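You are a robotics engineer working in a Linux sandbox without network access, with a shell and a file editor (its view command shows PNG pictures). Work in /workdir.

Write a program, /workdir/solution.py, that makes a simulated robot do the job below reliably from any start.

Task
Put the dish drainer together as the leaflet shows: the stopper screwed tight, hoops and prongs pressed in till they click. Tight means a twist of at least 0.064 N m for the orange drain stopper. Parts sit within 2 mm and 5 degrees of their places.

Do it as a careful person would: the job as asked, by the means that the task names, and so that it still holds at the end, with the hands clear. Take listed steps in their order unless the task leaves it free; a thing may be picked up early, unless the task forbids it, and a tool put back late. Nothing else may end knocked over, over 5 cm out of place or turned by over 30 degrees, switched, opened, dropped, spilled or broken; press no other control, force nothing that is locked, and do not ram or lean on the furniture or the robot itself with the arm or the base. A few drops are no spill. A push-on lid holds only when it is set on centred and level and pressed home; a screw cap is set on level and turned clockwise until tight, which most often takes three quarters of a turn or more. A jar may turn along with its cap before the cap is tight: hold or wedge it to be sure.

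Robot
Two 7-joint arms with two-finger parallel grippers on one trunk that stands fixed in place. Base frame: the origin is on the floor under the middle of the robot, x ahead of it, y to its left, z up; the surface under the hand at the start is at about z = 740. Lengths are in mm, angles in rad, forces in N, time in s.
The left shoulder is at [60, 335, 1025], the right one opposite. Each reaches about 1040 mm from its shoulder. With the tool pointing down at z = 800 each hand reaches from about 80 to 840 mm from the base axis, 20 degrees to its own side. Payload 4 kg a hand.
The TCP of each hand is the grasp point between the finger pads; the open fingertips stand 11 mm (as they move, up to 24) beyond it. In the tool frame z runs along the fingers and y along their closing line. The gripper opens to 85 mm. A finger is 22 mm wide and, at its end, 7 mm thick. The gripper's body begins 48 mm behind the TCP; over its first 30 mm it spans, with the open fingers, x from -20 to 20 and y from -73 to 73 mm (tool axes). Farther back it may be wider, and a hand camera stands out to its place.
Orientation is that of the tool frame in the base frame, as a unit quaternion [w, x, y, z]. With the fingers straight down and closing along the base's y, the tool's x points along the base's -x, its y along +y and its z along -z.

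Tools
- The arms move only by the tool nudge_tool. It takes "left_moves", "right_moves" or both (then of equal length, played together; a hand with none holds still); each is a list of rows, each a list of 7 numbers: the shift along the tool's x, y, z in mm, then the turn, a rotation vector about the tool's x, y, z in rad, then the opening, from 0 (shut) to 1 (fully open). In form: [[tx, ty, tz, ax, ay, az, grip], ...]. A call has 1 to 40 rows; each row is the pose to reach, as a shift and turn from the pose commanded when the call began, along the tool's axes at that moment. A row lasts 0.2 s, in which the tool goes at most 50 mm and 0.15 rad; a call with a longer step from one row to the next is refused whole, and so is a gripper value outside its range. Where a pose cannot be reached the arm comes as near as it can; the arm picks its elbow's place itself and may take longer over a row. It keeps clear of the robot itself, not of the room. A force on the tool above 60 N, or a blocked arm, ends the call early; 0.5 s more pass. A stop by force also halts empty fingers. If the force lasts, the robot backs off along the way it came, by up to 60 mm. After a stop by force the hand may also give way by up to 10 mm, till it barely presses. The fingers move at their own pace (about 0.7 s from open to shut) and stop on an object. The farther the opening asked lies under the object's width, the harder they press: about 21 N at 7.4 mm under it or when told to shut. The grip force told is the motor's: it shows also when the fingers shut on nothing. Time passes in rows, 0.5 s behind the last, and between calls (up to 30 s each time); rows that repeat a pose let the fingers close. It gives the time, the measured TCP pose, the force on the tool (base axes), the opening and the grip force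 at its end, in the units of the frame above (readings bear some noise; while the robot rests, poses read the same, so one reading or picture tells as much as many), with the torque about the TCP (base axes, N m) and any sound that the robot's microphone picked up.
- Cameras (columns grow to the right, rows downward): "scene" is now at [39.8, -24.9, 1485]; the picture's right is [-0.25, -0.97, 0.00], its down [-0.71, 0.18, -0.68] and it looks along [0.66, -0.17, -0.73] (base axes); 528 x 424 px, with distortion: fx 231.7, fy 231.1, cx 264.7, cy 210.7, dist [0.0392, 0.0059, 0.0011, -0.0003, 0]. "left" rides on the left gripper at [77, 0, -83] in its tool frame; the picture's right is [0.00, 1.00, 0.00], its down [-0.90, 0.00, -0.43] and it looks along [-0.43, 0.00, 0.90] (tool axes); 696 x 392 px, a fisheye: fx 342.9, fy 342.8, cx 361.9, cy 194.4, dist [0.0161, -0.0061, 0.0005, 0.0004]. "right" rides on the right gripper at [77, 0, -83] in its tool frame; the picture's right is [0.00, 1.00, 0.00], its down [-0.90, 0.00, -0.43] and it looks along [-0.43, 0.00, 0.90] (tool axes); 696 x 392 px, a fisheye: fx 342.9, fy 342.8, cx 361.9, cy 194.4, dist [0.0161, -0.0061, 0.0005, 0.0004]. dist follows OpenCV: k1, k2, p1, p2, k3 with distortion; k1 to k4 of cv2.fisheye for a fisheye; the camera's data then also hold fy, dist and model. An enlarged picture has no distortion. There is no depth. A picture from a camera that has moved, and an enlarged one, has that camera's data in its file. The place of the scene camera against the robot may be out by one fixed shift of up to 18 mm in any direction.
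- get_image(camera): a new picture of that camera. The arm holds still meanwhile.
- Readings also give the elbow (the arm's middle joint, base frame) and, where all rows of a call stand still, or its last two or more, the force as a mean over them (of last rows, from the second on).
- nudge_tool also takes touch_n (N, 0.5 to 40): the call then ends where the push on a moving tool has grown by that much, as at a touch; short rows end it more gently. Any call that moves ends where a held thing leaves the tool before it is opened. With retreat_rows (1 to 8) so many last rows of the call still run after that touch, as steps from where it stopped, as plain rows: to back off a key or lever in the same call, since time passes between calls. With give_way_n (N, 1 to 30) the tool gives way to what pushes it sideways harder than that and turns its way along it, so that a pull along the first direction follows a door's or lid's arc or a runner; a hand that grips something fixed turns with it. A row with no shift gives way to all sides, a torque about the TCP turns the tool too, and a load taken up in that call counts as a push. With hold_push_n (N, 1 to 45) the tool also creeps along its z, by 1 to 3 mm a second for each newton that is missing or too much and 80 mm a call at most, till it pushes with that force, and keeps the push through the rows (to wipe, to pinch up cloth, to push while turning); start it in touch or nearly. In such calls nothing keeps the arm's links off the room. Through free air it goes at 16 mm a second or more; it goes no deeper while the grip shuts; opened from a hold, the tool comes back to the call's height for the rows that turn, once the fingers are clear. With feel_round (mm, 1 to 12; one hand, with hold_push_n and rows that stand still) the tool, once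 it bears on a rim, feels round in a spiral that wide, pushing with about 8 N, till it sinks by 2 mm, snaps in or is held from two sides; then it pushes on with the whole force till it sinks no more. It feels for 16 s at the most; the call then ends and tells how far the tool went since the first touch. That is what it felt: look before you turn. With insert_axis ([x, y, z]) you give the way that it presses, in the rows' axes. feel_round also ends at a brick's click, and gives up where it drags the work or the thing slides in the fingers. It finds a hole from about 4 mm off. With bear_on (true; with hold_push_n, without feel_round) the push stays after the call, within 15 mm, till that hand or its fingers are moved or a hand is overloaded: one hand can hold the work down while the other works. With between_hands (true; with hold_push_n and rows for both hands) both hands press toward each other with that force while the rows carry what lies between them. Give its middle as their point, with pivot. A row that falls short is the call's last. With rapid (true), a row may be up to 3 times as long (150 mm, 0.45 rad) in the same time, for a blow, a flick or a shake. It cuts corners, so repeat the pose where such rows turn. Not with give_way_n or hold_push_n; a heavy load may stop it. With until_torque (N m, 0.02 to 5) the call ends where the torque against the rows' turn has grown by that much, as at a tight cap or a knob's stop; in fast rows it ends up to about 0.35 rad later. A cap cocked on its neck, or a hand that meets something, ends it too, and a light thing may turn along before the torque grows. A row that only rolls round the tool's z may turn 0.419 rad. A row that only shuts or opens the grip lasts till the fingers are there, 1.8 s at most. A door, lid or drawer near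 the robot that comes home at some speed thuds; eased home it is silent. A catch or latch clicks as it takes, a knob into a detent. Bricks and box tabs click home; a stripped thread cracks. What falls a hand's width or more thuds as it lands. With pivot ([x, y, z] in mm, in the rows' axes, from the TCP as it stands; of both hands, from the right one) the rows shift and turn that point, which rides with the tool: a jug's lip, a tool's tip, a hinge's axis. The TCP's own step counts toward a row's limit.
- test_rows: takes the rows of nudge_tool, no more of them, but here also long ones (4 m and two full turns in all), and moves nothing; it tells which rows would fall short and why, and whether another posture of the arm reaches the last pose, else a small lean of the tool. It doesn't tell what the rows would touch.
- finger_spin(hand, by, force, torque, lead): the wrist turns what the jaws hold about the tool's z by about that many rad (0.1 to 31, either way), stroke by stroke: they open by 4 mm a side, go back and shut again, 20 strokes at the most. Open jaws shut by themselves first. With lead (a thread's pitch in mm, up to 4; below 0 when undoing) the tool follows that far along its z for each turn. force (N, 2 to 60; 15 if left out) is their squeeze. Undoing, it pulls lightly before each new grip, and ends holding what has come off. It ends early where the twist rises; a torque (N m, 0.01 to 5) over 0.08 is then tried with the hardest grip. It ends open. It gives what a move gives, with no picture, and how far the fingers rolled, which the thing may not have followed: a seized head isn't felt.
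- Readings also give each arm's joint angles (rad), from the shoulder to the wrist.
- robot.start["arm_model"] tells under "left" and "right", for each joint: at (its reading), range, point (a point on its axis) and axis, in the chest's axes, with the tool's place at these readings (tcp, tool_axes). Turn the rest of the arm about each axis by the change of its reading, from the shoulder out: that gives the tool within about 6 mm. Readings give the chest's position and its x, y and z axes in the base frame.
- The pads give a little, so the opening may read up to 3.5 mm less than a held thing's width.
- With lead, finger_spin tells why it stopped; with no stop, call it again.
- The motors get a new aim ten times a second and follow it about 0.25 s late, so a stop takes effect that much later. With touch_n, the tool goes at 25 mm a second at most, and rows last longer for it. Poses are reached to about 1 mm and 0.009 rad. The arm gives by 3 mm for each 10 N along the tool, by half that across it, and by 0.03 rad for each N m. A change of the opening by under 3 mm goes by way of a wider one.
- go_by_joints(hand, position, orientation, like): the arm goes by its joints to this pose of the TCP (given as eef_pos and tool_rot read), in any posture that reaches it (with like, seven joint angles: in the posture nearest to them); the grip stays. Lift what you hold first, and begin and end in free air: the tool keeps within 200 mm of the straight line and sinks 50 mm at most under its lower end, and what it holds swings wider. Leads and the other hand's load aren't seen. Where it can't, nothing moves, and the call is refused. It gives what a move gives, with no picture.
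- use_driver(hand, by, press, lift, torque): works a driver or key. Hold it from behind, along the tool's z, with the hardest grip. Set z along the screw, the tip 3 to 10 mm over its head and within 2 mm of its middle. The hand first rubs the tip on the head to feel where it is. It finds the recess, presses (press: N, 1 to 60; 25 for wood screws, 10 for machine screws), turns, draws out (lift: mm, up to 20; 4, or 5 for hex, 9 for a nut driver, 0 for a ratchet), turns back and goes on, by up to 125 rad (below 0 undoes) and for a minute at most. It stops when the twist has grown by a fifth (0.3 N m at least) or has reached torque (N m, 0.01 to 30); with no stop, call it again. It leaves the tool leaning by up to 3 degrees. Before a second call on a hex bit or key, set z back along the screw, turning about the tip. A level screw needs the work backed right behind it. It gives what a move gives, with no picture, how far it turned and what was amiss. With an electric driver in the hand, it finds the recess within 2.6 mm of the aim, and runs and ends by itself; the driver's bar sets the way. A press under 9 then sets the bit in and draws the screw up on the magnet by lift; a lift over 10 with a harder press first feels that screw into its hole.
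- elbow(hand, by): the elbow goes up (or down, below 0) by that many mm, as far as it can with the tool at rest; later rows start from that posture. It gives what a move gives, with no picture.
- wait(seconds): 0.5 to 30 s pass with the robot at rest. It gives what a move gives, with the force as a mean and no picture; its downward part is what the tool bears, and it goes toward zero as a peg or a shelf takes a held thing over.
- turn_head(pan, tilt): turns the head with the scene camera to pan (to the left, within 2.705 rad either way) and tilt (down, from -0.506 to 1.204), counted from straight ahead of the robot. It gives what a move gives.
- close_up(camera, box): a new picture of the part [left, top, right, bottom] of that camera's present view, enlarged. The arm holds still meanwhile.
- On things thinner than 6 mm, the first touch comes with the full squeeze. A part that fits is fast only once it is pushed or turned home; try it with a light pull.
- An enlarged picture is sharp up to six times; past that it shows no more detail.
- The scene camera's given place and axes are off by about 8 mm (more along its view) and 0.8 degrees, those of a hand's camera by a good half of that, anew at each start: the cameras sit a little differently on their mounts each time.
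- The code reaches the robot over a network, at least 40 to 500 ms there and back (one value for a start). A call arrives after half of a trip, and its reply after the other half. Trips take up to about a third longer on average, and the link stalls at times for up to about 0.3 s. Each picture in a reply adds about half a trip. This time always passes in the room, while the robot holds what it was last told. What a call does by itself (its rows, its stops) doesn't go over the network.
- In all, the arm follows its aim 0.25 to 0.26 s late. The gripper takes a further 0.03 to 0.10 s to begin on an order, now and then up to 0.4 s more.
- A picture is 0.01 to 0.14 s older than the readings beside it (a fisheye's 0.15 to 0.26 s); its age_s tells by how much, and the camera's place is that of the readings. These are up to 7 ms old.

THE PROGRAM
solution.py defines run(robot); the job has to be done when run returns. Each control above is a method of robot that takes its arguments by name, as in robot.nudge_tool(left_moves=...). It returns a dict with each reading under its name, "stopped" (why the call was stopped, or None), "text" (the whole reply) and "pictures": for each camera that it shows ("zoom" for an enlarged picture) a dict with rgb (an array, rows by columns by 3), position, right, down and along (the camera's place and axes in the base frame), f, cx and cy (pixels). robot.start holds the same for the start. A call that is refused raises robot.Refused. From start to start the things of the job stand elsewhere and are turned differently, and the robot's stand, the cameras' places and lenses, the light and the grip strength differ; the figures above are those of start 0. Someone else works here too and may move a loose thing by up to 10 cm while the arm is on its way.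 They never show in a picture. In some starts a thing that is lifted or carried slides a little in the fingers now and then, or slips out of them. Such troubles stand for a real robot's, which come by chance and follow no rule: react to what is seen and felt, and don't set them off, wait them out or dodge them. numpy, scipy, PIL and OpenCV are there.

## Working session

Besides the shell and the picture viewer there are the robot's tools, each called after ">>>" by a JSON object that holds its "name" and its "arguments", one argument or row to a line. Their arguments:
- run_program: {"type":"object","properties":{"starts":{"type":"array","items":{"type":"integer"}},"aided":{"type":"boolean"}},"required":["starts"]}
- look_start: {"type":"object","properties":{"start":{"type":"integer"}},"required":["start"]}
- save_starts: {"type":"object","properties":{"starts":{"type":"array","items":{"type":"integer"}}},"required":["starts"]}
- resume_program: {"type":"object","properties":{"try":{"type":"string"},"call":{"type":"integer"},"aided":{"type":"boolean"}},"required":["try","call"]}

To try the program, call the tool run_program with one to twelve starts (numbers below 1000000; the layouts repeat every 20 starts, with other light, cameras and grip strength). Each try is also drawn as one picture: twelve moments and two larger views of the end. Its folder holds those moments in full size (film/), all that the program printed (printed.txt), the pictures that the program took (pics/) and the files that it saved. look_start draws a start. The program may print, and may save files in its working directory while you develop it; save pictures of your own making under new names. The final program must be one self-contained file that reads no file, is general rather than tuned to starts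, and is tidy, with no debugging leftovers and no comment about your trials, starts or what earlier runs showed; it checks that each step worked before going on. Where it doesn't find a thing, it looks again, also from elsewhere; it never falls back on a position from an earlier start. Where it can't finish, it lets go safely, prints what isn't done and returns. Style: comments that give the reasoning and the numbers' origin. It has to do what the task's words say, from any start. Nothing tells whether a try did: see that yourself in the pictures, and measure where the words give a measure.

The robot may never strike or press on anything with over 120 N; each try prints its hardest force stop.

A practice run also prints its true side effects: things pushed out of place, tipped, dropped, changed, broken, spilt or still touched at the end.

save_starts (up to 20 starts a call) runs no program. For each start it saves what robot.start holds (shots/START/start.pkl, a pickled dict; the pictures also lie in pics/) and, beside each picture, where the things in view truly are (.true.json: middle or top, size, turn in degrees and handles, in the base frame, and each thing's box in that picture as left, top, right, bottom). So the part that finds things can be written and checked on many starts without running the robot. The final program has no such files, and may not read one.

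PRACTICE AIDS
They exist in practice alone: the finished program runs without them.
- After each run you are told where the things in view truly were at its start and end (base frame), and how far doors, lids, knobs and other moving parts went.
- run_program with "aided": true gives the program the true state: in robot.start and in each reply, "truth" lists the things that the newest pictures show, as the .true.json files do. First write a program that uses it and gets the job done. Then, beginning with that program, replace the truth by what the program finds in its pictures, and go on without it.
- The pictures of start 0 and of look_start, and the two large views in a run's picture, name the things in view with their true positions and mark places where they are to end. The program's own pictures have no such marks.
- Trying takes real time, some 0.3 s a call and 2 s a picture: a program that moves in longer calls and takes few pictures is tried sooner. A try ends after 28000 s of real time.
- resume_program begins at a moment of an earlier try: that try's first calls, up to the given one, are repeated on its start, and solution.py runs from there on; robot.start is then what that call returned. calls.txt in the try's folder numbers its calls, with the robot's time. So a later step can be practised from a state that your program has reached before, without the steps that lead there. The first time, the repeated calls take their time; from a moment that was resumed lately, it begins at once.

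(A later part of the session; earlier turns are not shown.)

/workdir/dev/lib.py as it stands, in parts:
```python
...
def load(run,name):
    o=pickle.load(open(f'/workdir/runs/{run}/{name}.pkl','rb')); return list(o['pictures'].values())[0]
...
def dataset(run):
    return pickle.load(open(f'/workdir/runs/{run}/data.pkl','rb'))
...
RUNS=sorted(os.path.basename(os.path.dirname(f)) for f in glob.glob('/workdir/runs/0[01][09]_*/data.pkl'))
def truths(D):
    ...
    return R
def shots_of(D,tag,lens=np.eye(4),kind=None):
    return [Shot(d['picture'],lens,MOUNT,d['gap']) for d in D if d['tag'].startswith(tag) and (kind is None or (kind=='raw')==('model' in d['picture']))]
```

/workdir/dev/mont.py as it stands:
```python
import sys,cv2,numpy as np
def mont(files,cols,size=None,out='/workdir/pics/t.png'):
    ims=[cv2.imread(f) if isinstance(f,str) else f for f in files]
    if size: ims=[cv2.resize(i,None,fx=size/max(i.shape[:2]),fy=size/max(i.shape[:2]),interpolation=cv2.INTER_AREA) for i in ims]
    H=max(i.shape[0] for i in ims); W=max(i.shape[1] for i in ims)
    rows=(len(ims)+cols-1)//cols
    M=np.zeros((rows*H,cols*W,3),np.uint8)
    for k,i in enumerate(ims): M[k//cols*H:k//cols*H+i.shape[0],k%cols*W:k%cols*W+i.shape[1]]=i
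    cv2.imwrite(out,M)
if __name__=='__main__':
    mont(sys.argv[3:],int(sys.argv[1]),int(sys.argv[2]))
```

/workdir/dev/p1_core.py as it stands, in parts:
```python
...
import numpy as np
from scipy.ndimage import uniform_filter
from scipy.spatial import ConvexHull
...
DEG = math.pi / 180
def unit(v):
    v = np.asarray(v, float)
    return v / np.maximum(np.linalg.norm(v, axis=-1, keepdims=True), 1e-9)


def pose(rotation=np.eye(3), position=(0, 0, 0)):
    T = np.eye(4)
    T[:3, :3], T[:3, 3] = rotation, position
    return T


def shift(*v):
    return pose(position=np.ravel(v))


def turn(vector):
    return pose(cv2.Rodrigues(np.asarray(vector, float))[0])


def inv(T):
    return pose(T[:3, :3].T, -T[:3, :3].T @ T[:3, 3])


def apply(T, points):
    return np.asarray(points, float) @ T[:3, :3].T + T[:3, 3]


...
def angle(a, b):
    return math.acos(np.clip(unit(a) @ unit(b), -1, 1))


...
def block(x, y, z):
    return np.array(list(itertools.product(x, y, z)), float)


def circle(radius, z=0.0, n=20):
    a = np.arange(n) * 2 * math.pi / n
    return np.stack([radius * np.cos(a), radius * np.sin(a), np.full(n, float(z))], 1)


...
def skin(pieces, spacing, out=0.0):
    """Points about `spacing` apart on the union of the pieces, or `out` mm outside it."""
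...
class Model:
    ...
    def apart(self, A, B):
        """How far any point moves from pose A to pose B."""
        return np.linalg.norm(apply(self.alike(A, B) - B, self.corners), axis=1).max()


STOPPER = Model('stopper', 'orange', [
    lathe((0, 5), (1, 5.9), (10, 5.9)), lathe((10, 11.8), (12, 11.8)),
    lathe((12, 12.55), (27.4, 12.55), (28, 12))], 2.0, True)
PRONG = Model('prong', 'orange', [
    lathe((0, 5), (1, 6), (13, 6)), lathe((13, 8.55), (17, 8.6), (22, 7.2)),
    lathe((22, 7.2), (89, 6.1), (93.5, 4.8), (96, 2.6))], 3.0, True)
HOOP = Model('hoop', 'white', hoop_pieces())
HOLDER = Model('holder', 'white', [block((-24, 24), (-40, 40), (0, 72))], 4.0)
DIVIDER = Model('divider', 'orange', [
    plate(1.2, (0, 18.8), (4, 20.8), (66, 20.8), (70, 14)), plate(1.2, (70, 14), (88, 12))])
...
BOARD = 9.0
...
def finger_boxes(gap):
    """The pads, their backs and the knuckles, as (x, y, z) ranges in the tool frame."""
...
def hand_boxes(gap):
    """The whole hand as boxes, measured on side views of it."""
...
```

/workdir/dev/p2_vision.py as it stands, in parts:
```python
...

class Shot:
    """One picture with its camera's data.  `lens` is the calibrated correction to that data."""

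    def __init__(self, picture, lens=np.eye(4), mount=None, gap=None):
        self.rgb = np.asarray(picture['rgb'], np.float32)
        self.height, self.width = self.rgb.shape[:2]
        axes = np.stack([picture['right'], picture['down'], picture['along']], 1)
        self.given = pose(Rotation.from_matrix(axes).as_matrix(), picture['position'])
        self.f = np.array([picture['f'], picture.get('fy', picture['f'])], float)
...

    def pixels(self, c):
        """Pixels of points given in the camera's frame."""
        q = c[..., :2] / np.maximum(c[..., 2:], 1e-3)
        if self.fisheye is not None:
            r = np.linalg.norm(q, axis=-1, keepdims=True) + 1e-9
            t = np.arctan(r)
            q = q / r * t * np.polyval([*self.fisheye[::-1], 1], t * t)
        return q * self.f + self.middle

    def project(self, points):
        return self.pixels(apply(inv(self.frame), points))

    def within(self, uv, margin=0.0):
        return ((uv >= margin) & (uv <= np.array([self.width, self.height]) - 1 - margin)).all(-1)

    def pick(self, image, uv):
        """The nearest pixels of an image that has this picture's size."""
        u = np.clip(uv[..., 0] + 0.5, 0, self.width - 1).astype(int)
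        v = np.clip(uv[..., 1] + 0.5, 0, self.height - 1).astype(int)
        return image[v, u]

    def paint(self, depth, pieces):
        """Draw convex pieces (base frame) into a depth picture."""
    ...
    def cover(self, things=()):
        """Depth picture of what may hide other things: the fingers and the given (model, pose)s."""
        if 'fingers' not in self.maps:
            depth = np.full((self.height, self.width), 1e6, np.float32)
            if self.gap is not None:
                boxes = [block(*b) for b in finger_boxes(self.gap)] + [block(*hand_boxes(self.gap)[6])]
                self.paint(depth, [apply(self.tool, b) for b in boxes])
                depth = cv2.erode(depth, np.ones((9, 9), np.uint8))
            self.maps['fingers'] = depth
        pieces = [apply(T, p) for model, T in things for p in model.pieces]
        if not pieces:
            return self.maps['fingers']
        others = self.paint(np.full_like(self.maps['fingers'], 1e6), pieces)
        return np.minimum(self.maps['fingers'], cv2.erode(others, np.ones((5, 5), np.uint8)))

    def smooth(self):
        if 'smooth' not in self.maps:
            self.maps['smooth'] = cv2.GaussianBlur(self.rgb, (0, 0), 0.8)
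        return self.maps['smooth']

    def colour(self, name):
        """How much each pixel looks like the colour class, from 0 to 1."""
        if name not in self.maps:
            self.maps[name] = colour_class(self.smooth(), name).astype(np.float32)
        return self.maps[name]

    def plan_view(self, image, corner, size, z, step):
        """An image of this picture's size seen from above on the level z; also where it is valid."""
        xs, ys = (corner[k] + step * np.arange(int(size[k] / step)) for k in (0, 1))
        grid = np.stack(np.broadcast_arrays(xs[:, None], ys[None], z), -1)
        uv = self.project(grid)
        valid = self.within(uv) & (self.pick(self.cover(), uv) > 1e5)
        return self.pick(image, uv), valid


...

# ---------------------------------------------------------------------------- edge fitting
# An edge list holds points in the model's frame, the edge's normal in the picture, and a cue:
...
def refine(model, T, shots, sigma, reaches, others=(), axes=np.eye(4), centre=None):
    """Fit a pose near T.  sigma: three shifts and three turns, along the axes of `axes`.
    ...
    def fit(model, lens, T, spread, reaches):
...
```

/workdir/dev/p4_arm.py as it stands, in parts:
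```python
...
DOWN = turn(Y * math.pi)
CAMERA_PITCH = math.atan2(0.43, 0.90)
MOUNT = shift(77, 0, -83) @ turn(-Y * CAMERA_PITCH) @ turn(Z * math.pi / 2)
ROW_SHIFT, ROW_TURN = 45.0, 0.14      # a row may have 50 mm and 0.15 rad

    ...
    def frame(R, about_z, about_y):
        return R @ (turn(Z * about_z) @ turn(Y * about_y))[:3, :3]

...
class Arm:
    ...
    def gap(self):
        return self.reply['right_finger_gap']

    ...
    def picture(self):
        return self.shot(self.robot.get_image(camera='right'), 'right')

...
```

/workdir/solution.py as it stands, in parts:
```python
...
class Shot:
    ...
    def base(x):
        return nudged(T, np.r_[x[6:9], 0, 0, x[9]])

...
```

View /workdir/pics/t.png

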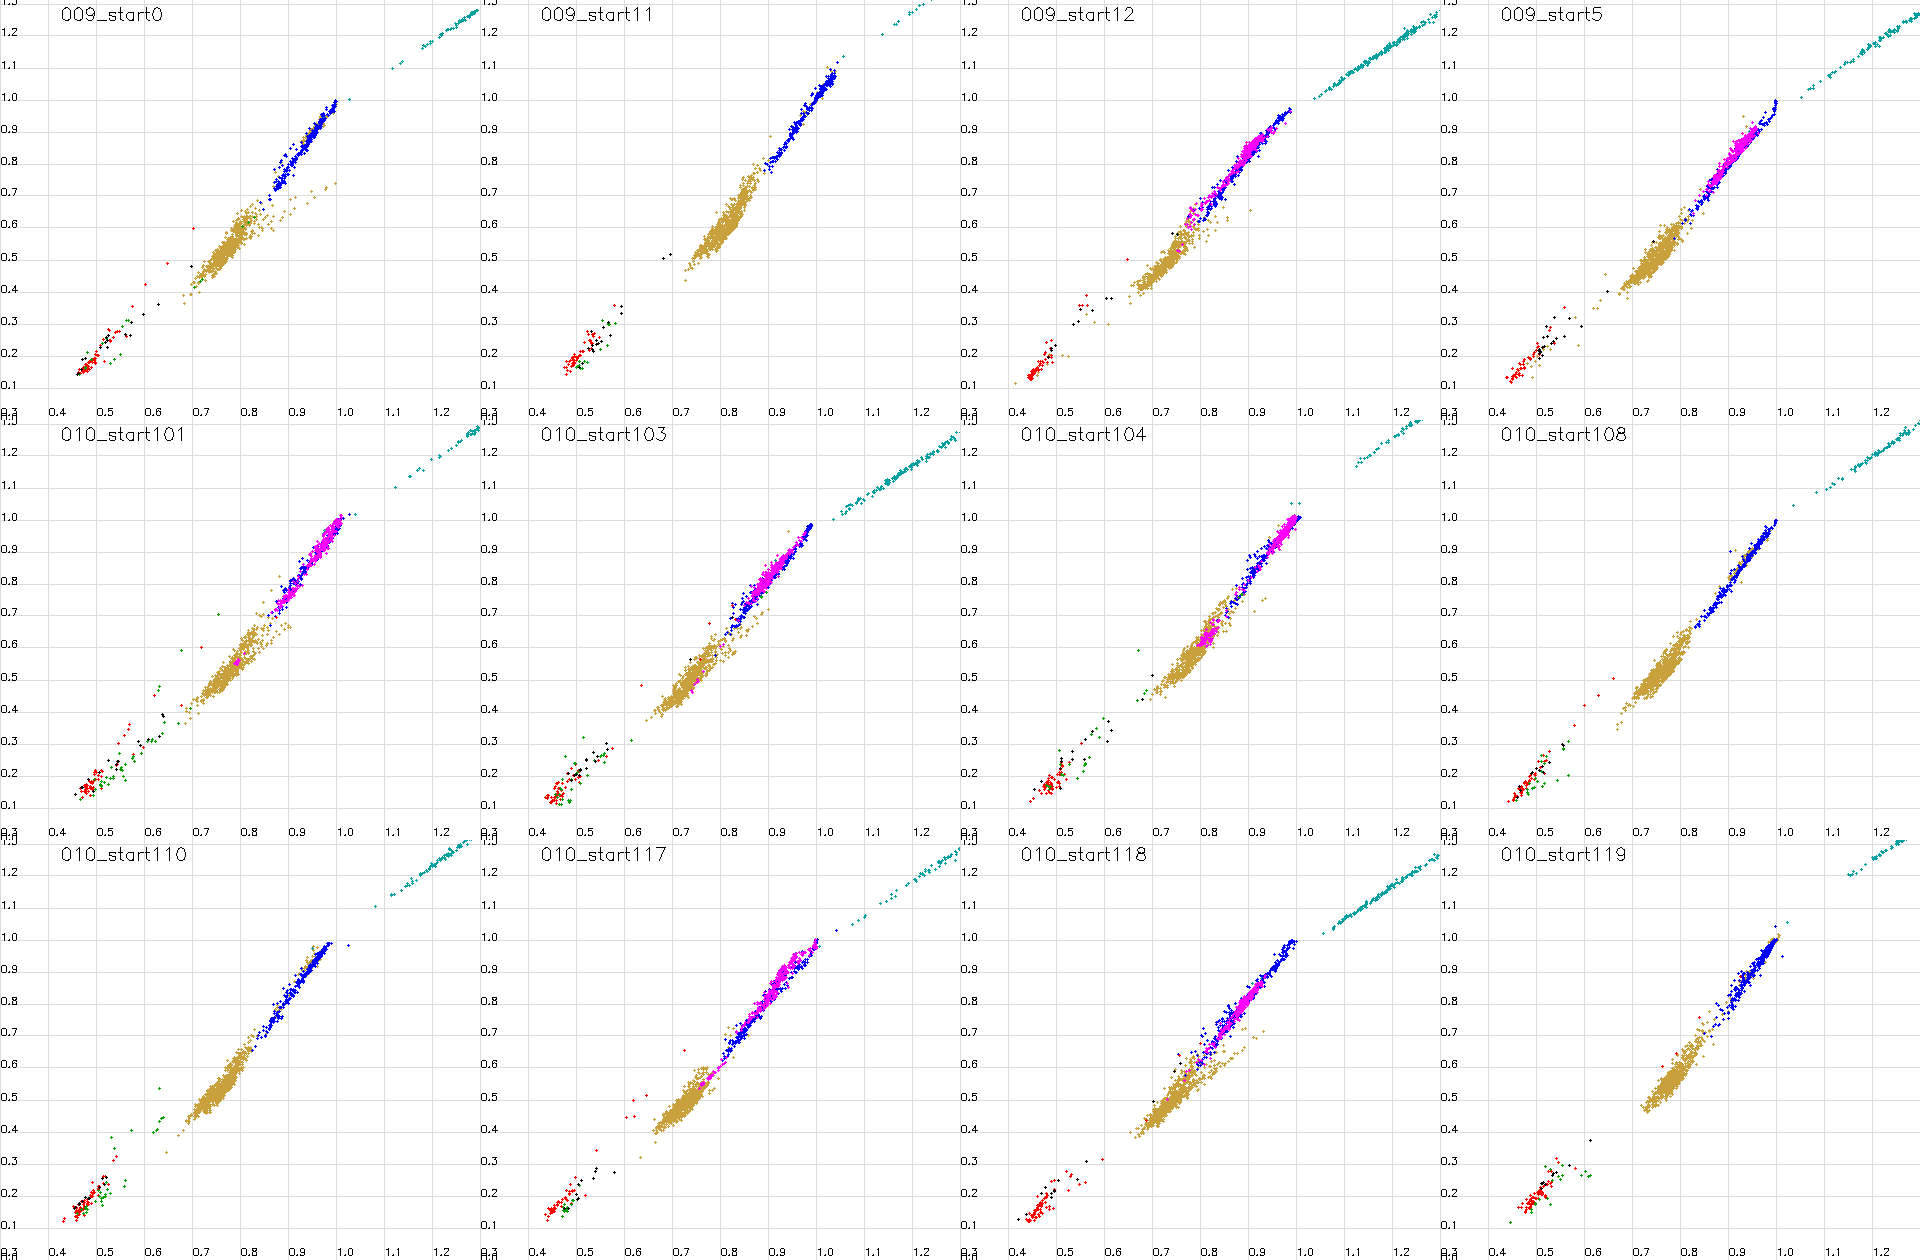

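```bash
cd /workdir/dev; python3 - <<'E'
import re
s=open('p2_vision.py').read()
old=s[s.index('class Shot:'):s.index('    def pixels(self, c):')]
new='''# The hand camera in the tool frame, from the task's data: 25.5 degrees toward the fingers.
MOUNT = shift(77, 0, -83) @ turn(-Y * math.atan2(0.43, 0.90)) @ turn(Z * math.pi / 2)
WOOD = np.array([1.0, 0.76, 0.53])      # the table's colour, to which each picture is balanced


class Shot:
    """One picture of the hand camera, with the camera's data and the fingers' gap."""

    def __init__(self, picture, gap, lens=np.eye(4), tint=1.0):
        self.rgb = np.asarray(picture['rgb'], np.float32)
        self.height, self.width = self.rgb.shape[:2]
        axes = np.stack([picture['right'], picture['down'], picture['along']], 1)
        self.given = pose(Rotation.from_matrix(axes).as_matrix(), picture['position'])
        self.tool, self.gap = self.given @ inv(MOUNT), gap
        self.f = np.array([picture['f'], picture.get('fy', picture['f'])], float)
        self.fisheye = picture['dist'] if picture.get('model') == 'fisheye' else None
        # A fisheye picture's centre is counted from the first pixel's corner, not its middle.
        self.middle = np.array([picture['cx'], picture['cy']]) - 0.5 * (self.fisheye is not None)
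        self.correct(lens, tint)

    def correct(self, lens, tint):
        """lens: the camera's true pose in its given frame.  tint: gains for red, green and blue."""
        self.frame, self.tint, self.maps = self.given @ lens, tint, {}

'''
s=s.replace(old,new)
s=s.replace('''            if self.gap is not None:
                boxes = [block(*b) for b in finger_boxes(self.gap)] + [block(*hand_boxes(self.gap)[6])]
                self.paint(depth, [apply(self.tool, b) for b in boxes])
                depth = cv2.erode(depth, np.ones((9, 9), np.uint8))
            self.maps['fingers'] = depth
''','''            self.paint(depth, [apply(self.tool, block(*box)) for box in hand_boxes(self.gap)[:7]])
            self.maps['fingers'] = cv2.erode(depth, np.ones((9, 9), np.uint8))
''')
s=s.replace("colour_class(self.smooth(), name)","colour_class(self.smooth() * self.tint, name)")
old=s[s.index('    def plan_view('):s.index('# ---------------------------------------------------------------------------- edge fitting')]
new='''    def plan_view(self, image, corner, size, z, step, things=()):
        """An image of this picture's size seen from above on the level z; also where it is valid."""
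        xs, ys = (corner[k] + step * np.arange(int(size[k] / step)) for k in (0, 1))
        c = apply(inv(self.frame), np.stack(np.broadcast_arrays(xs[:, None], ys[None], z), -1))
        uv = self.pixels(c)
        valid = (c[..., 2] > 30) & self.within(uv) & (self.pick(self.cover(things), uv) > 1e5)
        return self.pick(image, uv), valid


def ramp(x, low, high):
    return np.clip((x - low) / (high - low), 0, 1)


def colour_class(rgb, name):
    """Green and blue over red tell the things apart at any brightness.  They are about 0.5 and
    0.2 on the orange parts, 0.94 and 0.87 on the white ones, and both over 1.1 on the base."""
    r, g, b = np.moveaxis(rgb + 4.0, -1, 0)
    if name == 'teal':      # blue over green: the cloth has less, the tub more
        return ramp(g / r, 1.05, 1.2) * ramp(b / g, 0.68, 0.78) * ramp(b / g, 1.25, 1.15)
    if name == 'orange':
        return ramp(g / r, 0.69, 0.61) * ramp(r - b, 12, 28)
    if name == 'wood':
        return ramp(g / r, 0.6, 0.66) * ramp(b / r, 0.78, 0.7) * ramp(g, 40, 60)
    if name == 'black':
        return ramp(r, 110, 70)
    return ramp(b / r, 0.62, 0.74) * ramp(g / r, 1.12, 1.05) * ramp(g, 40, 70)


def tint_of(shots, table):
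    """The gains that give the middle of the table its usual colour in this light."""
    views = [s.plan_view(s.smooth(), (300, -600), (400, 800), table, 5.0) for s in shots]
    rgb = np.vstack([image[valid] for image, valid in views])
    rgb = rgb[colour_class(rgb, 'wood') > 0.1] + 4.0
    return WOOD / np.median(rgb / rgb[:, :1], 0) if len(rgb) > 100 else 1.0


'''
s=s.replace(old,new)
open('p2_vision.py','w').write(s)
s=open('p4_arm.py').read()
s=s.replace('''CAMERA_PITCH = math.atan2(0.43, 0.90)
MOUNT = shift(77, 0, -83) @ turn(-Y * CAMERA_PITCH) @ turn(Z * math.pi / 2)
''','')
open('p4_arm.py','w').write(s)
s=open('lib.py').read()
s=s[:s.index('def shots_of')]+'''def shots_of(D,tag,lens=np.eye(4),kind=None):
    tint=tint_of([Shot(d['picture'],d['gap'],lens) for d in D if d['tag']=='over'],740)
    return [Shot(d['picture'],d['gap'],lens,tint) for d in D if d['tag'].startswith(tag) and (kind is None or (kind=='raw')==('model' in d['picture']))]
'''
open('lib.py','w').write(s)
E
cat > p3_find.py <<'E'


# ---------------------------------------------------------------------------- finding the parts

UPRIGHT, ON_EDGE, FLAT_ON, INVERTED = (turn(v * math.pi / 2) for v in (0 * X, X, Y, 2 * X))


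class Silhouettes:
    """Where each view shows a colour, projected onto the table under a box of the room."""

    STEP, RIM = 2.0, 130.0

    def __init__(self, shots, colour, low, high, known):
        self.corner, self.z = low[:2] - self.RIM, low[2]
        self.views = []
        for shot in shots:
            image, valid = shot.plan_view(shot.colour(colour), self.corner, (high - low)[:2] + 2 * self.RIM,
                                          self.z, self.STEP, known)
            valid[[0, -1]] = valid[:, [0, -1]] = False
            self.views.append((shot.frame[:3, 3], np.dstack([image * valid, valid]).astype(np.float32)))

    def spots(self, eye, points):
        drop = (eye[2] - self.z) / np.maximum(eye[2] - points[..., 2:], 1)
        return (eye[:2] - self.corner + (points[..., :2] - eye[:2]) * drop) / self.STEP

    @staticmethod
    def read(image, spots):
        """The colour at the spots, and whether they are in sight."""
        at = np.moveaxis(spots + 0.5, -1, 0).astype(np.intp)
        return np.moveaxis(image.reshape(-1, 2)[np.ravel_multi_index(at, image.shape[:2], 'clip')], -1, 0)

    def agreed(self, points):
        """How much all the views that see each point agree on its colour, from 0 to 1."""
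        total, count = 0, 0
        for eye, image in self.views:
            colour, seen = self.read(image, self.spots(eye, points))
            total, count = total + seen * np.log(0.03 + 0.97 * colour), count + seen
        return np.exp(total / np.maximum(count, 1)) * (count > 1)

    def match(self, points):
        """For each set of points: the colour on them less that 4 mm outside their outline."""
        total, count = np.zeros(len(points)), np.zeros(len(points))
        ways = circle(1.0, n=12)[:, :2]
        for eye, image in self.views:
            rows = self.read(image, self.spots(eye, points[:, :6]))[1].any(1)
            spots = self.spots(eye, points[rows])
            outmost = np.take_along_axis(spots, (ways @ spots.transpose(0, 2, 1)).argmax(2)[..., None], 1)
            colour, seen = self.read(image, spots).mean(2)
            beyond, seen_beyond = self.read(image, outmost + ways * 4 / self.STEP).mean(2)
            weight = seen * seen_beyond
            total[rows] += colour * seen_beyond - (seen - colour) * seen_beyond - beyond * seen
            count[rows] += weight
        return total / np.maximum(count, 2)


def guesses(model, shots, low, high, known):
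    """Poses at which the model's colour is found on it but not round it, the likeliest first.

    Random poses through coloured spots of the room are scored, and the better ones are bred."""
    views = Silhouettes(shots, model.colour, low, high, known)
    grid = np.stack(np.meshgrid(*(np.arange(a + 2, b, 5.0) for a, b in zip(low, high)), indexing='ij'), -1)
    volume = views.agreed(grid)
    # Wide patches of the colour, like the leaflet or the floor, get few tries.
    chance = (ramp(volume, 0.4, 0.7) * ramp(uniform_filter(volume, 25, mode='nearest'), 0.5, 0.15)).ravel()
    if chance.sum() < 2:
        return []
    random = np.random.default_rng(0)
    inside = random.choice(skin(model.pieces, 3.0, -1.0), 32) - model.centre
    ways = unit(random.normal(size=(60, 3)) / np.ptp(model.corners, axis=0))
    hull = model.corners[np.unique((ways @ model.corners.T).argmax(1))] - model.centre
    probes = np.vstack([inside, hull - unit(hull)])

    def foot(R):
        return (R[:, 2] @ hull.T).min(1)

    def score(R, p):
        height = foot(R) + p[:, 2] - low[2]
        odd = ramp(height, -2, -8) + 0.1 * ramp(height, BOARD, 20) + 0.1 * ramp(height, 20, 60)     # sunk, afloat
        odd += 0.03 * (R[:, 2, 2] < 0.95) + (R[:, 2, 2] < -0.5) * (model not in (STOPPER, HOLDER))  # fallen, on its head
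        return views.match(probes @ R.transpose(0, 2, 1) + p[:, None]) - odd

    n = int(np.clip(chance.sum() * 12, 5000, 40000))
    rests = np.array([UPRIGHT, UPRIGHT, UPRIGHT, ON_EDGE, ON_EDGE, FLAT_ON, INVERTED])[:, :3, :3]
    R = Rotation.from_rotvec(np.outer(random.uniform(0, 2 * math.pi, n), Z)).as_matrix() @ random.choice(rests, n)
    any_way = np.arange(n) % 4 == 0
    R[any_way] = Rotation.random(any_way.sum(), random_state=0).as_matrix()
    p = random.choice(grid.reshape(-1, 3), n, p=chance / chance.sum())
    p -= np.einsum('nij,nj->ni', R, random.choice(inside, n))
    p[:, 2] = np.where(any_way, p[:, 2], low[2] + random.uniform(0, BOARD, n) - foot(R))
    value = np.concatenate([score(R[k:k + 4000], p[k:k + 4000]) for k in range(0, n, 4000)])
    for keep, spread in zip((800, 500, 300, 200, 150, 100), (6, 5, 4, 3, 2, 1)):
        # Only the best pose of each place and attitude lives on, so that no part crowds out another.
        order = np.argsort(-value)
        kind = np.c_[p / 12, 2 * R[:, 2, 2], 2 * abs(R[:, 0, 0 if not model.round else 2])].round()
        best = order[np.sort(np.unique(kind[order], axis=0, return_index=True)[1])[:keep]]
        R, p, value = R[best], p[best], value[best]
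        for k in range(12):
            free = (1, 1, 1) if k % 2 else (0, 0, 1)      # every other step keeps it resting as it is
            R1 = Rotation.from_rotvec(random.normal(0, spread / model.radius, p.shape) * free).as_matrix() @ R
            p1 = p + random.normal(0, 0.6 * spread, p.shape) * (1, 1, free[0])
            value1 = score(R1, p1)
            better = value1 > value
            R[better], p[better], value[better] = R1[better], p1[better], value1[better]
    found = []
    for k in np.argsort(-value):
        T = pose(R[k], p[k]) @ shift(-model.centre)
        if value[k] > 0.3 and all(model.apart(T, other) > 10 for other, _ in found):
            found.append((T, value[k]))
    return found


def sharpest(shots, point, count=4):
    """The views that show the point in most detail."""
    showing = [s for s in shots if s.within(s.project(point), 15) and s.pick(s.cover(), s.project(point)) > 1e5]
    return sorted(showing, key=lambda s: np.linalg.norm(s.frame[:3, 3] - point) / s.f[0])[:count]


def find_parts(model, count, shots, low, high, known):
    """Up to `count` parts of this kind in a box of the room: the guesses whose edges fit."""
    fits = []
    for T, value in guesses(model, shots, low, high, known)[:8 + 3 * count]:
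        turning = 4 / model.radius
        views = sharpest(shots, apply(T, model.centre))
        if len(views) > 1:
            fits.append(refine(model, T, views, (4, 4, 4, turning, turning, turning), (6, 4, 2, 1.5), known)+(value,))
    found = []
    for T, share, value in sorted(fits, key=lambda fit: -fit[1]-fit[2]):
        if share > 0.45 and all(np.linalg.norm(apply(T - other, model.centre)) > 20 for other, _, _ in found):
            found.append((T, share, value))
    return found[:count]
E
cat > t10.py <<'E'
from lib import *
cal=pickle.load(open('cal.pkl','rb'))
NAMES={PRONG:('orange glass prong',4),DIVIDER:('orange cutlery divider',1),STOPPER:('orange drain stopper',1),HOLDER:('white cutlery holder',1),HOOP:('white plate hoop',6)}
for run in (sys.argv[1:] or RUNS):
    D=dataset(run); L,B=cal[run]; TT=truths(D); S=shots_of(D,'sur',L)+shots_of(D,'over',L)+shots_of(D,'cal',L,'raw')
    known=[]; line=run[4:]
    for m,(n,k) in NAMES.items():
        low=np.array([B[0,3]-330,B[1,3]-550,B[2,3]]); high=np.array([B[0,3]+230,B[1,3]+600,B[2,3]+110])
        t=time.time(); F=find_parts(m,k,S,low,high,known); t=time.time()-t
        known+=[(m,f[0]) for f in F]
        e=[min(np.linalg.norm(apply(f[0],m.centre)-x['centre']) for x in TT[n]) for f in F]
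        tilt=[angle(f[0][:3,2],Z)/DEG for f in F]
        line+=f' | {m.name[:3]} {len(F)} '+(f'e{max(e):.1f} t{max(tilt):.0f}/{TT[n][0].get("tilt",0):.0f} q{min(f[1] for f in F):.2f} v{min(f[2] for f in F):.2f}' if F else '')+f' {t:.0f}s'
    print(line,flush=True)
E
python3 t10.py
```

```text
start0 | pro 4 e2.5 t1/0 q0.83 v0.65 3s | div 0  2s | sto 0  2s | hol 0  3s | hoo 0  5s
start11 | pro 4 e4.5 t1/0 q0.63 v0.55 2s | div 1 e3.1 t0/0 q0.65 v0.37 1s | sto 1 e0.9 t3/0 q0.77 v0.86 2s | hol 1 e7.4 t5/8 q0.51 v0.79 3s | hoo 5 e5.3 t6/0 q0.62 v0.38 4s
start12 | pro 4 e4.1 t1/0 q0.77 v0.54 3s | div 0  2s | sto 1 e2.1 t63/65 q0.65 v0.54 3s | hol 1 e2.1 t1/0 q0.73 v0.64 3s | hoo 2 e1.7 t3/0 q0.64 v0.37 4s
start5 | pro 4 e3.0 t1/0 q0.61 v0.48 2s | div 0  1s | sto 1 e0.7 t83/90 q0.65 v0.74 2s | hol 1 e1.3 t1/0 q0.78 v0.70 3s | hoo 6 e3.9 t6/0 q0.65 v0.41 3s
start101 | pro 4 e3.5 t1/0 q0.82 v0.56 2s | div 0  2s | sto 1 e0.5 t0/0 q0.82 v0.76 2s | hol 1 e0.8 t1/0 q0.81 v0.53 3s | hoo 2 e1.6 t3/0 q0.73 v0.44 4s
start103 | pro 4 e4.2 t1/0 q0.67 v0.56 2s | div 0  1s | sto 1 e2.5 t4/0 q0.65 v0.47 2s | hol 1 e2.4 t180/0 q0.51 v0.81 3s | hoo 5 e1.7 t5/0 q0.74 v0.52 4s
start104 | pro 4 e3.2 t1/0 q0.70 v0.52 2s | div 1 e2.4 t3/0 q0.54 v0.37 1s | sto 1 e1.4 t9/0 q0.59 v0.33 2s | hol 1 e3.3 t90/0 q0.48 v0.42 3s | hoo 3 e2.3 t3/0 q0.65 v0.51 4s
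start108 | pro 4 e2.7 t1/0 q0.81 v0.63 3s | div 0  2s | sto 1 e0.7 t1/0 q0.82 v0.89 3s | hol 1 e6.0 t11/8 q0.71 v0.75 3s | hoo 4 e1.9 t5/0 q0.61 v0.39 4s
start110 | pro 4 e1.4 t1/0 q0.75 v0.56 2s | div 1 e903.1 t38/0 q0.47 v0.38 2s | sto 1 e0.7 t1/0 q0.86 v0.85 2s | hol 1 e2.7 t13/13 q0.79 v0.60 3s | hoo 3 e0.8 t3/0 q0.69 v0.45 4s
start117 | pro 4 e5.4 t1/0 q0.83 v0.57 3s | div 0  2s | sto 1 e1.5 t3/0 q0.80 v0.77 3s | hol 1 e1.6 t0/0 q0.64 v0.55 3s | hoo 1 e2.5 t1/0 q0.69 v0.53 4s
start118 | pro 4 e1.9 t1/0 q0.71 v0.59 2s | div 0  2s | sto 0  2s | hol 0  3s | hoo 1 e0.7 t1/0 q0.76 v0.51 4s
start119 | pro 4 e1.5 t0/0 q0.83 v0.60 2s | div 0  2s | sto 1 e1.9 t14/0 q0.72 v0.79 2s | hol 1 e2.6 t169/11 q0.60 v0.54 3s | hoo 3 e1.6 t2/0 q0.68 v0.37 4s
```

```bash
cd /workdir/dev; cat > t12.py <<'E'
from lib import *
cal=pickle.load(open('cal.pkl','rb')); poses=pickle.load(open('poses.pkl','rb'))
M={m.name:m for m in (HOOP,PRONG,HOLDER,DIVIDER,STOPPER)}
for run in (sys.argv[1:] or RUNS):
    D=dataset(run); L,B=cal[run]; S=shots_of(D,'sur',L)+shots_of(D,'over',L)+shots_of(D,'cal',L,'raw')
    low=np.array([B[0,3]-330,B[1,3]-550,B[2,3]]); high=np.array([B[0,3]+230,B[1,3]+600,B[2,3]+110])
    V={c:Silhouettes(S,c,low,high,[]) for c in('white','orange')}
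    line=run[4:]
    for n,T in poses[run]:
        model=M[n]; random = np.random.default_rng(0)
        inside = random.choice(skin(model.pieces, 3.0, -1.0), 32) - model.centre
        ways = unit(random.normal(size=(60, 3)) / np.ptp(model.corners, axis=0))
        hull = model.corners[np.unique((ways @ model.corners.T).argmax(1))] - model.centre
        probes = np.vstack([inside, hull - unit(hull)])+model.centre
        line+=f' {n[:3]} {V[model.colour].match(apply(T,probes)[None])[0]:.2f}'
    print(line)
    if len(sys.argv)==2:
        mont([np.dstack([v[1][...,0]*255,w[1][...,0]*255,v[1][...,1]*100])[::-1,::-1].astype(np.uint8) for v,w in zip(V['white'].views,V['orange'].views)],3,640)
E
python3 t12.py; python3 t12.py 009_start0
```

```text
start0 hoo 0.43 hoo 0.24 hoo 0.24 hoo 0.15 hoo 0.20 hoo 0.19 pro 0.65 pro 0.77 pro 0.81 pro 0.68 div 0.11 sto 0.16
start11 hoo 0.35 hoo 0.43 hoo 0.42 hoo 0.46 hoo 0.33 hoo 0.47 pro 0.57 pro 0.58 pro 0.49 pro 0.49 div 0.15 sto 0.77
start12 hoo 0.54 hoo 0.37 hoo 0.33 hoo 0.38 hoo 0.32 hoo 0.44 pro 0.51 pro 0.62 pro 0.69 pro 0.65 hol 0.56 div -0.14
start5 hoo 0.51 hoo 0.43 hoo 0.30 hoo 0.52 hoo 0.58 hoo 0.53 pro 0.37 pro 0.41 pro 0.38 pro 0.57 hol 0.75 div 0.05
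start101 hoo 0.31 hoo 0.42 hoo 0.37 hoo 0.29 hoo 0.26 hoo 0.27 pro 0.59 pro 0.57 pro 0.65 pro 0.68 hol 0.46 div 0.13 sto 0.79
start103 hoo 0.62 hoo 0.47 hoo 0.53 hoo 0.56 hoo 0.64 hoo 0.61 pro 0.67 pro 0.52 pro 0.54 pro 0.63 hol 0.58 div -0.16 sto 0.42
start104 hoo 0.39 hoo 0.44 hoo 0.50 hoo 0.50 hoo 0.40 hoo 0.34 pro 0.59 pro 0.55 pro 0.54 pro 0.63 hol 0.35 div 0.01 sto 0.39
start108 hoo 0.49 hoo 0.54 hoo 0.41 hoo 0.39 hoo 0.30 hoo 0.40 pro 0.68 pro 0.68 pro 0.74 pro 0.62 div 0.17 sto 0.83
start110 hoo 0.51 hoo 0.35 hoo 0.38 hoo 0.35 hoo 0.39 hoo 0.41 pro 0.56 pro 0.77 pro 0.67 pro 0.67 div 0.09 sto 0.77
start117 hoo 0.54 hoo 0.39 hoo 0.31 hoo 0.37 hoo 0.27 hoo 0.31 pro 0.65 pro 0.73 pro 0.62 pro 0.54 hol 0.31 div 0.08 sto 0.71
start118 hoo 0.53 hoo 0.47 hoo 0.41 hoo 0.41 hoo 0.19 hoo 0.47 pro 0.66 pro 0.55 pro 0.57 pro 0.53 hol 0.60 div -0.05
start119 hoo 0.51 hoo 0.40 hoo 0.42 hoo 0.43 hoo 0.45 hoo 0.61 pro 0.72 pro 0.67 pro 0.65 pro 0.67 div 0.11 sto 0.79
start0 hoo 0.43 hoo 0.24 hoo 0.24 hoo 0.15 hoo 0.20 hoo 0.19 pro 0.65 pro 0.77 pro 0.81 pro 0.68 div 0.11 sto 0.16
```

View /workdir/pics/t.png

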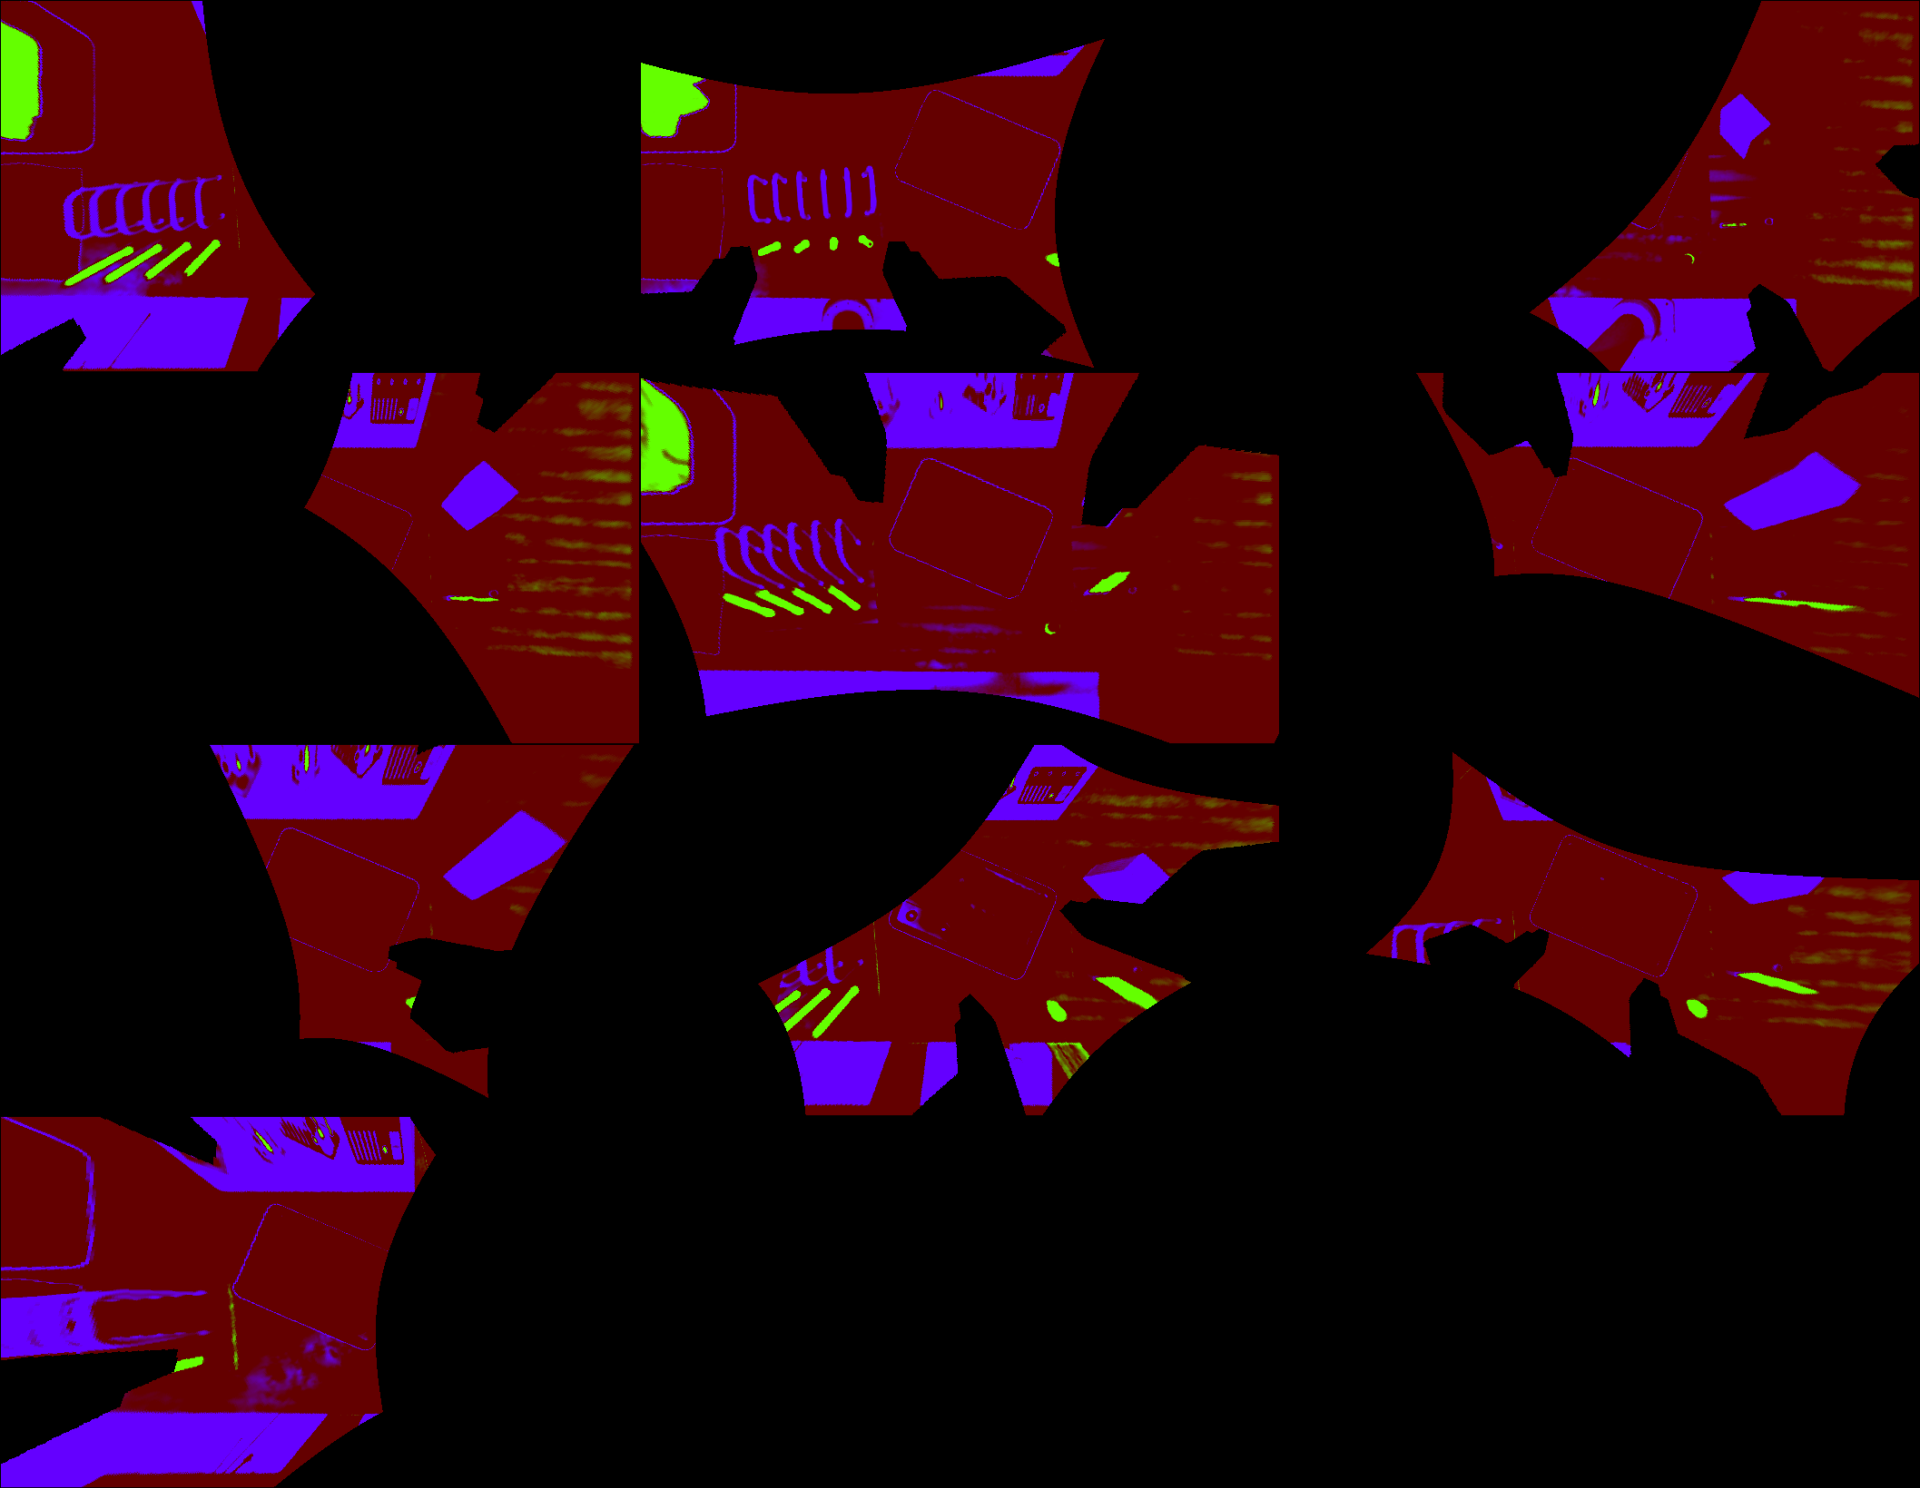

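```bash
cd /workdir/dev; python3 - <<'E'
s=open('p3_find.py').read()
old=s[s.index('class Silhouettes:'):s.index('def guesses(')]
new='''class Silhouettes:
    """Where each view shows a colour, projected onto the table under a box of the room."""

    STEP, RIM = 2.0, 130.0

    def __init__(self, shots, colour, low, high, known):
        self.corner, self.z = low[:2] - self.RIM, low[2]
        self.views = []
        for shot in shots:
            image = np.dstack([shot.colour(colour), shot.colour('black')])
            image, valid = shot.plan_view(image, self.corner, (high - low)[:2] + 2 * self.RIM, self.z, self.STEP, known)
            valid[[0, -1]] = valid[:, [0, -1]] = False
            # Thin parts must not fall between the probes; a black stand may hide a part's foot.
            on = np.maximum(cv2.dilate(image[..., 0], np.ones((3, 3))), 0.6 * image[..., 1])
            # Views from afar count less.
            eye = shot.frame[:3, 3]
            spots = self.corner + self.STEP * np.moveaxis(np.indices(valid.shape), 0, -1)
            sight = valid * ramp(np.linalg.norm(spots - eye[:2], axis=-1) / (eye[2] - self.z), 2.2, 0.9)
            self.views.append((eye, np.dstack([on * sight, image[..., 0] * sight, sight]).astype(np.float32)))

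    def spots(self, eye, points):
        drop = (eye[2] - self.z) / np.maximum(eye[2] - points[..., 2:], 1)
        return (eye[:2] - self.corner + (points[..., :2] - eye[:2]) * drop) / self.STEP

    @staticmethod
    def read(image, spots):
        at = np.moveaxis(spots + 0.5, -1, 0).astype(np.intp)
        return np.moveaxis(image.reshape(-1, 3)[np.ravel_multi_index(at, image.shape[:2], 'clip')], -1, 0)

    def agreed(self, points):
        """The share of the views that see each point which show the colour there."""
        on, _, sight = sum(self.read(image, self.spots(eye, points)) for eye, image in self.views)
        return on / np.maximum(sight, 1.6)

    def match(self, points):
        """For each set of points: the colour on them less that 4 mm outside their outline."""
        total, count = np.zeros(len(points)), np.zeros(len(points))
        ways = circle(1.0, n=12)[:, :2]
        for eye, image in self.views:
            rows = self.read(image, self.spots(eye, points[:, :6]))[2].any(1)
            spots = self.spots(eye, points[rows])
            outmost = np.take_along_axis(spots, (ways @ spots.transpose(0, 2, 1)).argmax(2)[..., None], 1)
            on, _, seen = self.read(image, spots).mean(2)
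            _, round_it, seen_round = self.read(image, outmost + ways * 4 / self.STEP).mean(2)
            # Glare can spoil a view, so none counts for less than nothing.
            total[rows] += np.maximum((2 * on - seen) * seen_round - round_it * seen, 0)
            count[rows] += seen * seen_round
        return total / np.maximum(count, 1.6)


'''
s=s.replace(old,new)
old=s[s.index("    volume = views.agreed(grid)"):s.index("    random = np.random")]
new='''    patches, count = label(views.agreed(grid) > 0.66, np.ones((3, 3, 3)))
    if not count:
        return []
    # A wide patch of the colour, like the leaflet or the floor, gets few more tries than a part.
    sizes = np.bincount(patches.ravel())[patches].ravel()
    chance = (patches.ravel() > 0) * np.minimum(sizes / 30, (sizes / 30) ** -0.7)
'''
s=s.replace(old,new).replace("n = int(np.clip(chance.sum() * 12, 5000, 40000))","n = int(np.clip(chance.sum() * 40, 6000, 40000))")
open('p3_find.py','w').write(s)
s=open('p1_core.py').read().replace('import uniform_filter','import label'); open('p1_core.py','w').write(s)
s=open('p2_vision.py').read().replace("return ramp(r, 110, 70)","return ramp(np.maximum(r, g), 100, 70) * ramp(g / r, 1.25, 1.1)"); open('p2_vision.py','w').write(s)
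E
python3 t12.py & python3 t10.py; wait
```

```text
start0 | pro 4 e2.4 t1/0 q0.81 v0.92 3s | div 1 e3.8 t1/0 q0.65 v0.77 1s | sto 1 e1.3 t2/0 q0.61 v0.49 2s | hol 1 e1.7 t5/7 q0.65 v0.75 3s | hoo 4 e2.1 t3/0 q0.62 v0.55 4s
start0 hoo 0.74 hoo 0.67 hoo 0.70 hoo 0.65 hoo 0.67 hoo 0.66 pro 0.94 pro 0.95 pro 0.95 pro 0.93 div 0.69 sto 0.35
start11 hoo 0.60 hoo 0.63 hoo 0.61 hoo 0.68 hoo 0.57 hoo 0.72 pro 0.76 pro 0.83 pro 0.90 pro 0.98 div 0.81 sto 0.94
start12 hoo 0.71 hoo 0.60 hoo 0.55 hoo 0.61 hoo 0.57 hoo 0.75 pro 0.88 pro 0.91 pro 0.97 pro 0.92 hol 0.78 div 0.43
start5 hoo 0.71 hoo 0.64 hoo 0.54 hoo 0.73 hoo 0.79 hoo 0.80 pro 0.73 pro 0.65 pro 0.62 pro 0.87 hol 0.98 div 0.50
start101 hoo 0.60 hoo 0.70 hoo 0.64 hoo 0.65 hoo 0.62 hoo 0.63 pro 0.92 pro 0.89 pro 0.94 pro 0.96 hol 0.62 div 0.69 sto 0.90
start103 hoo 0.82 hoo 0.77 hoo 0.75 hoo 0.81 hoo 0.86 hoo 0.87 pro 0.89 pro 0.81 pro 0.87 pro 0.93 hol 0.91 div 0.28 sto 0.69
start104 hoo 0.83 hoo 0.82 hoo 0.81 hoo 0.84 hoo 0.78 hoo 0.89 pro 0.87 pro 0.77 pro 0.80 pro 0.92 hol 0.68 div 0.66 sto 0.65
start108 hoo 0.66 hoo 0.75 hoo 0.69 hoo 0.67 hoo 0.61 hoo 0.70 pro 0.76 pro 0.91 pro 0.97 pro 0.95 div 0.82 sto 0.95
start110 hoo 0.77 hoo 0.65 hoo 0.66 hoo 0.67 hoo 0.70 hoo 0.71 pro 0.84 pro 0.97 pro 0.95 pro 0.98 div 0.76 sto 0.96
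start117 hoo 0.73 hoo 0.65 hoo 0.61 hoo 0.64 hoo 0.53 hoo 0.56 pro 0.89 pro 0.94 pro 0.94 pro 0.92 hol 0.63 div 0.65 sto 0.86
start118 hoo 0.78 hoo 0.76 hoo 0.72 hoo 0.75 hoo 0.58 hoo 0.80 pro 0.96 pro 0.85 pro 0.83 pro 0.87 hol 0.97 div 0.61
start119 hoo 0.70 hoo 0.67 hoo 0.74 hoo 0.73 hoo 0.80 hoo 0.92 pro 0.91 pro 0.91 pro 0.95 pro 0.98 div 0.74 sto 0.93
start11 | pro 4 e6.1 t2/0 q0.66 v0.78 2s | div 1 e1.1 t1/0 q0.73 v0.86 1s | sto 1 e9.3 t175/0 q0.85 v0.95 2s | hol 1 e3.4 t4/8 q0.48 v0.83 3s | hoo 5 e1.9 t3/0 q0.63 v0.69 4s
start12 | pro 4 e3.4 t1/0 q0.77 v0.92 3s | div 0  2s | sto 1 e2.0 t59/65 q0.69 v0.81 2s | hol 1 e2.0 t1/0 q0.73 v0.80 3s | hoo 5 e2.5 t4/0 q0.59 v0.60 4s
start5 | pro 4 e2.3 t2/0 q0.53 v0.69 3s | div 1 e0.8 t1/0 q0.71 v0.54 2s | sto 1 e1.5 t89/90 q0.65 v0.95 2s | hol 1 e1.2 t1/0 q0.78 v0.99 3s | hoo 6 e3.9 t5/0 q0.64 v0.66 4s
start101 | pro 4 e3.0 t1/0 q0.78 v0.88 3s | div 1 e5.5 t1/0 q0.56 v0.72 2s | sto 1 e0.5 t2/0 q0.85 v0.93 2s | hol 1 e1.1 t1/0 q0.84 v0.80 3s | hoo 5 e2.2 t3/0 q0.61 v0.69 4s
start103 | pro 4 e5.0 t2/0 q0.68 v0.87 2s | div 1 e1.9 t1/0 q0.49 v0.38 2s | sto 1 e1.7 t1/0 q0.61 v0.70 2s | hol 1 e2.5 t1/0 q0.80 v1.00 3s | hoo 6 e7.3 t4/0 q0.51 v0.68 4s
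start104 | pro 4 e2.3 t1/0 q0.63 v0.77 2s | div 1 e3.2 t3/0 q0.62 v0.85 2s | sto 1 e3.9 t11/0 q0.64 v0.65 2s | hol 1 e0.6 t2/0 q0.69 v0.76 3s | hoo 6 e2.4 t4/0 q0.72 v0.73 4s
start108 | pro 4 e4.2 t1/0 q0.84 v0.77 2s | div 1 e1.2 t1/0 q0.58 v0.83 2s | sto 1 e10.6 t177/0 q0.80 v0.92 2s | hol 1 e2.1 t8/8 q0.77 v1.00 3s | hoo 6 e1.9 t4/0 q0.61 v0.67 4s
start110 | pro 4 e1.6 t2/0 q0.67 v0.84 2s | div 1 e4.9 t9/0 q0.45 v0.83 2s | sto 1 e0.6 t2/0 q0.92 v0.98 2s | hol 1 e3.3 t13/13 q0.79 v0.97 3s | hoo 6 e6.3 t4/0 q0.51 v0.53 4s
start117 | pro 4 e4.4 t1/0 q0.78 v0.90 2s | div 1 e1.4 t2/0 q0.65 v0.76 1s | sto 1 e2.1 t19/0 q0.80 v0.97 2s | hol 1 e1.6 t0/0 q0.64 v0.71 3s | hoo 5 e4.1 t7/0 q0.60 v0.59 4s
start118 | pro 4 e2.8 t1/0 q0.67 v0.86 2s | div 1 e2.7 t1/0 q0.62 v0.63 2s | sto 1 e2.9 t171/180 q0.60 v0.73 2s | hol 1 e3.0 t1/0 q0.69 v0.98 3s | hoo 4 e3.1 t4/0 q0.66 v0.63 4s
start119 | pro 4 e1.8 t1/0 q0.80 v0.92 2s | div 1 e1.2 t3/0 q0.70 v0.79 2s | sto 1 e10.3 t175/0 q0.82 v0.93 2s | hol 1 e1.7 t14/11 q0.76 v0.78 3s | hoo 5 e1.8 t3/0 q0.69 v0.75 4s
```

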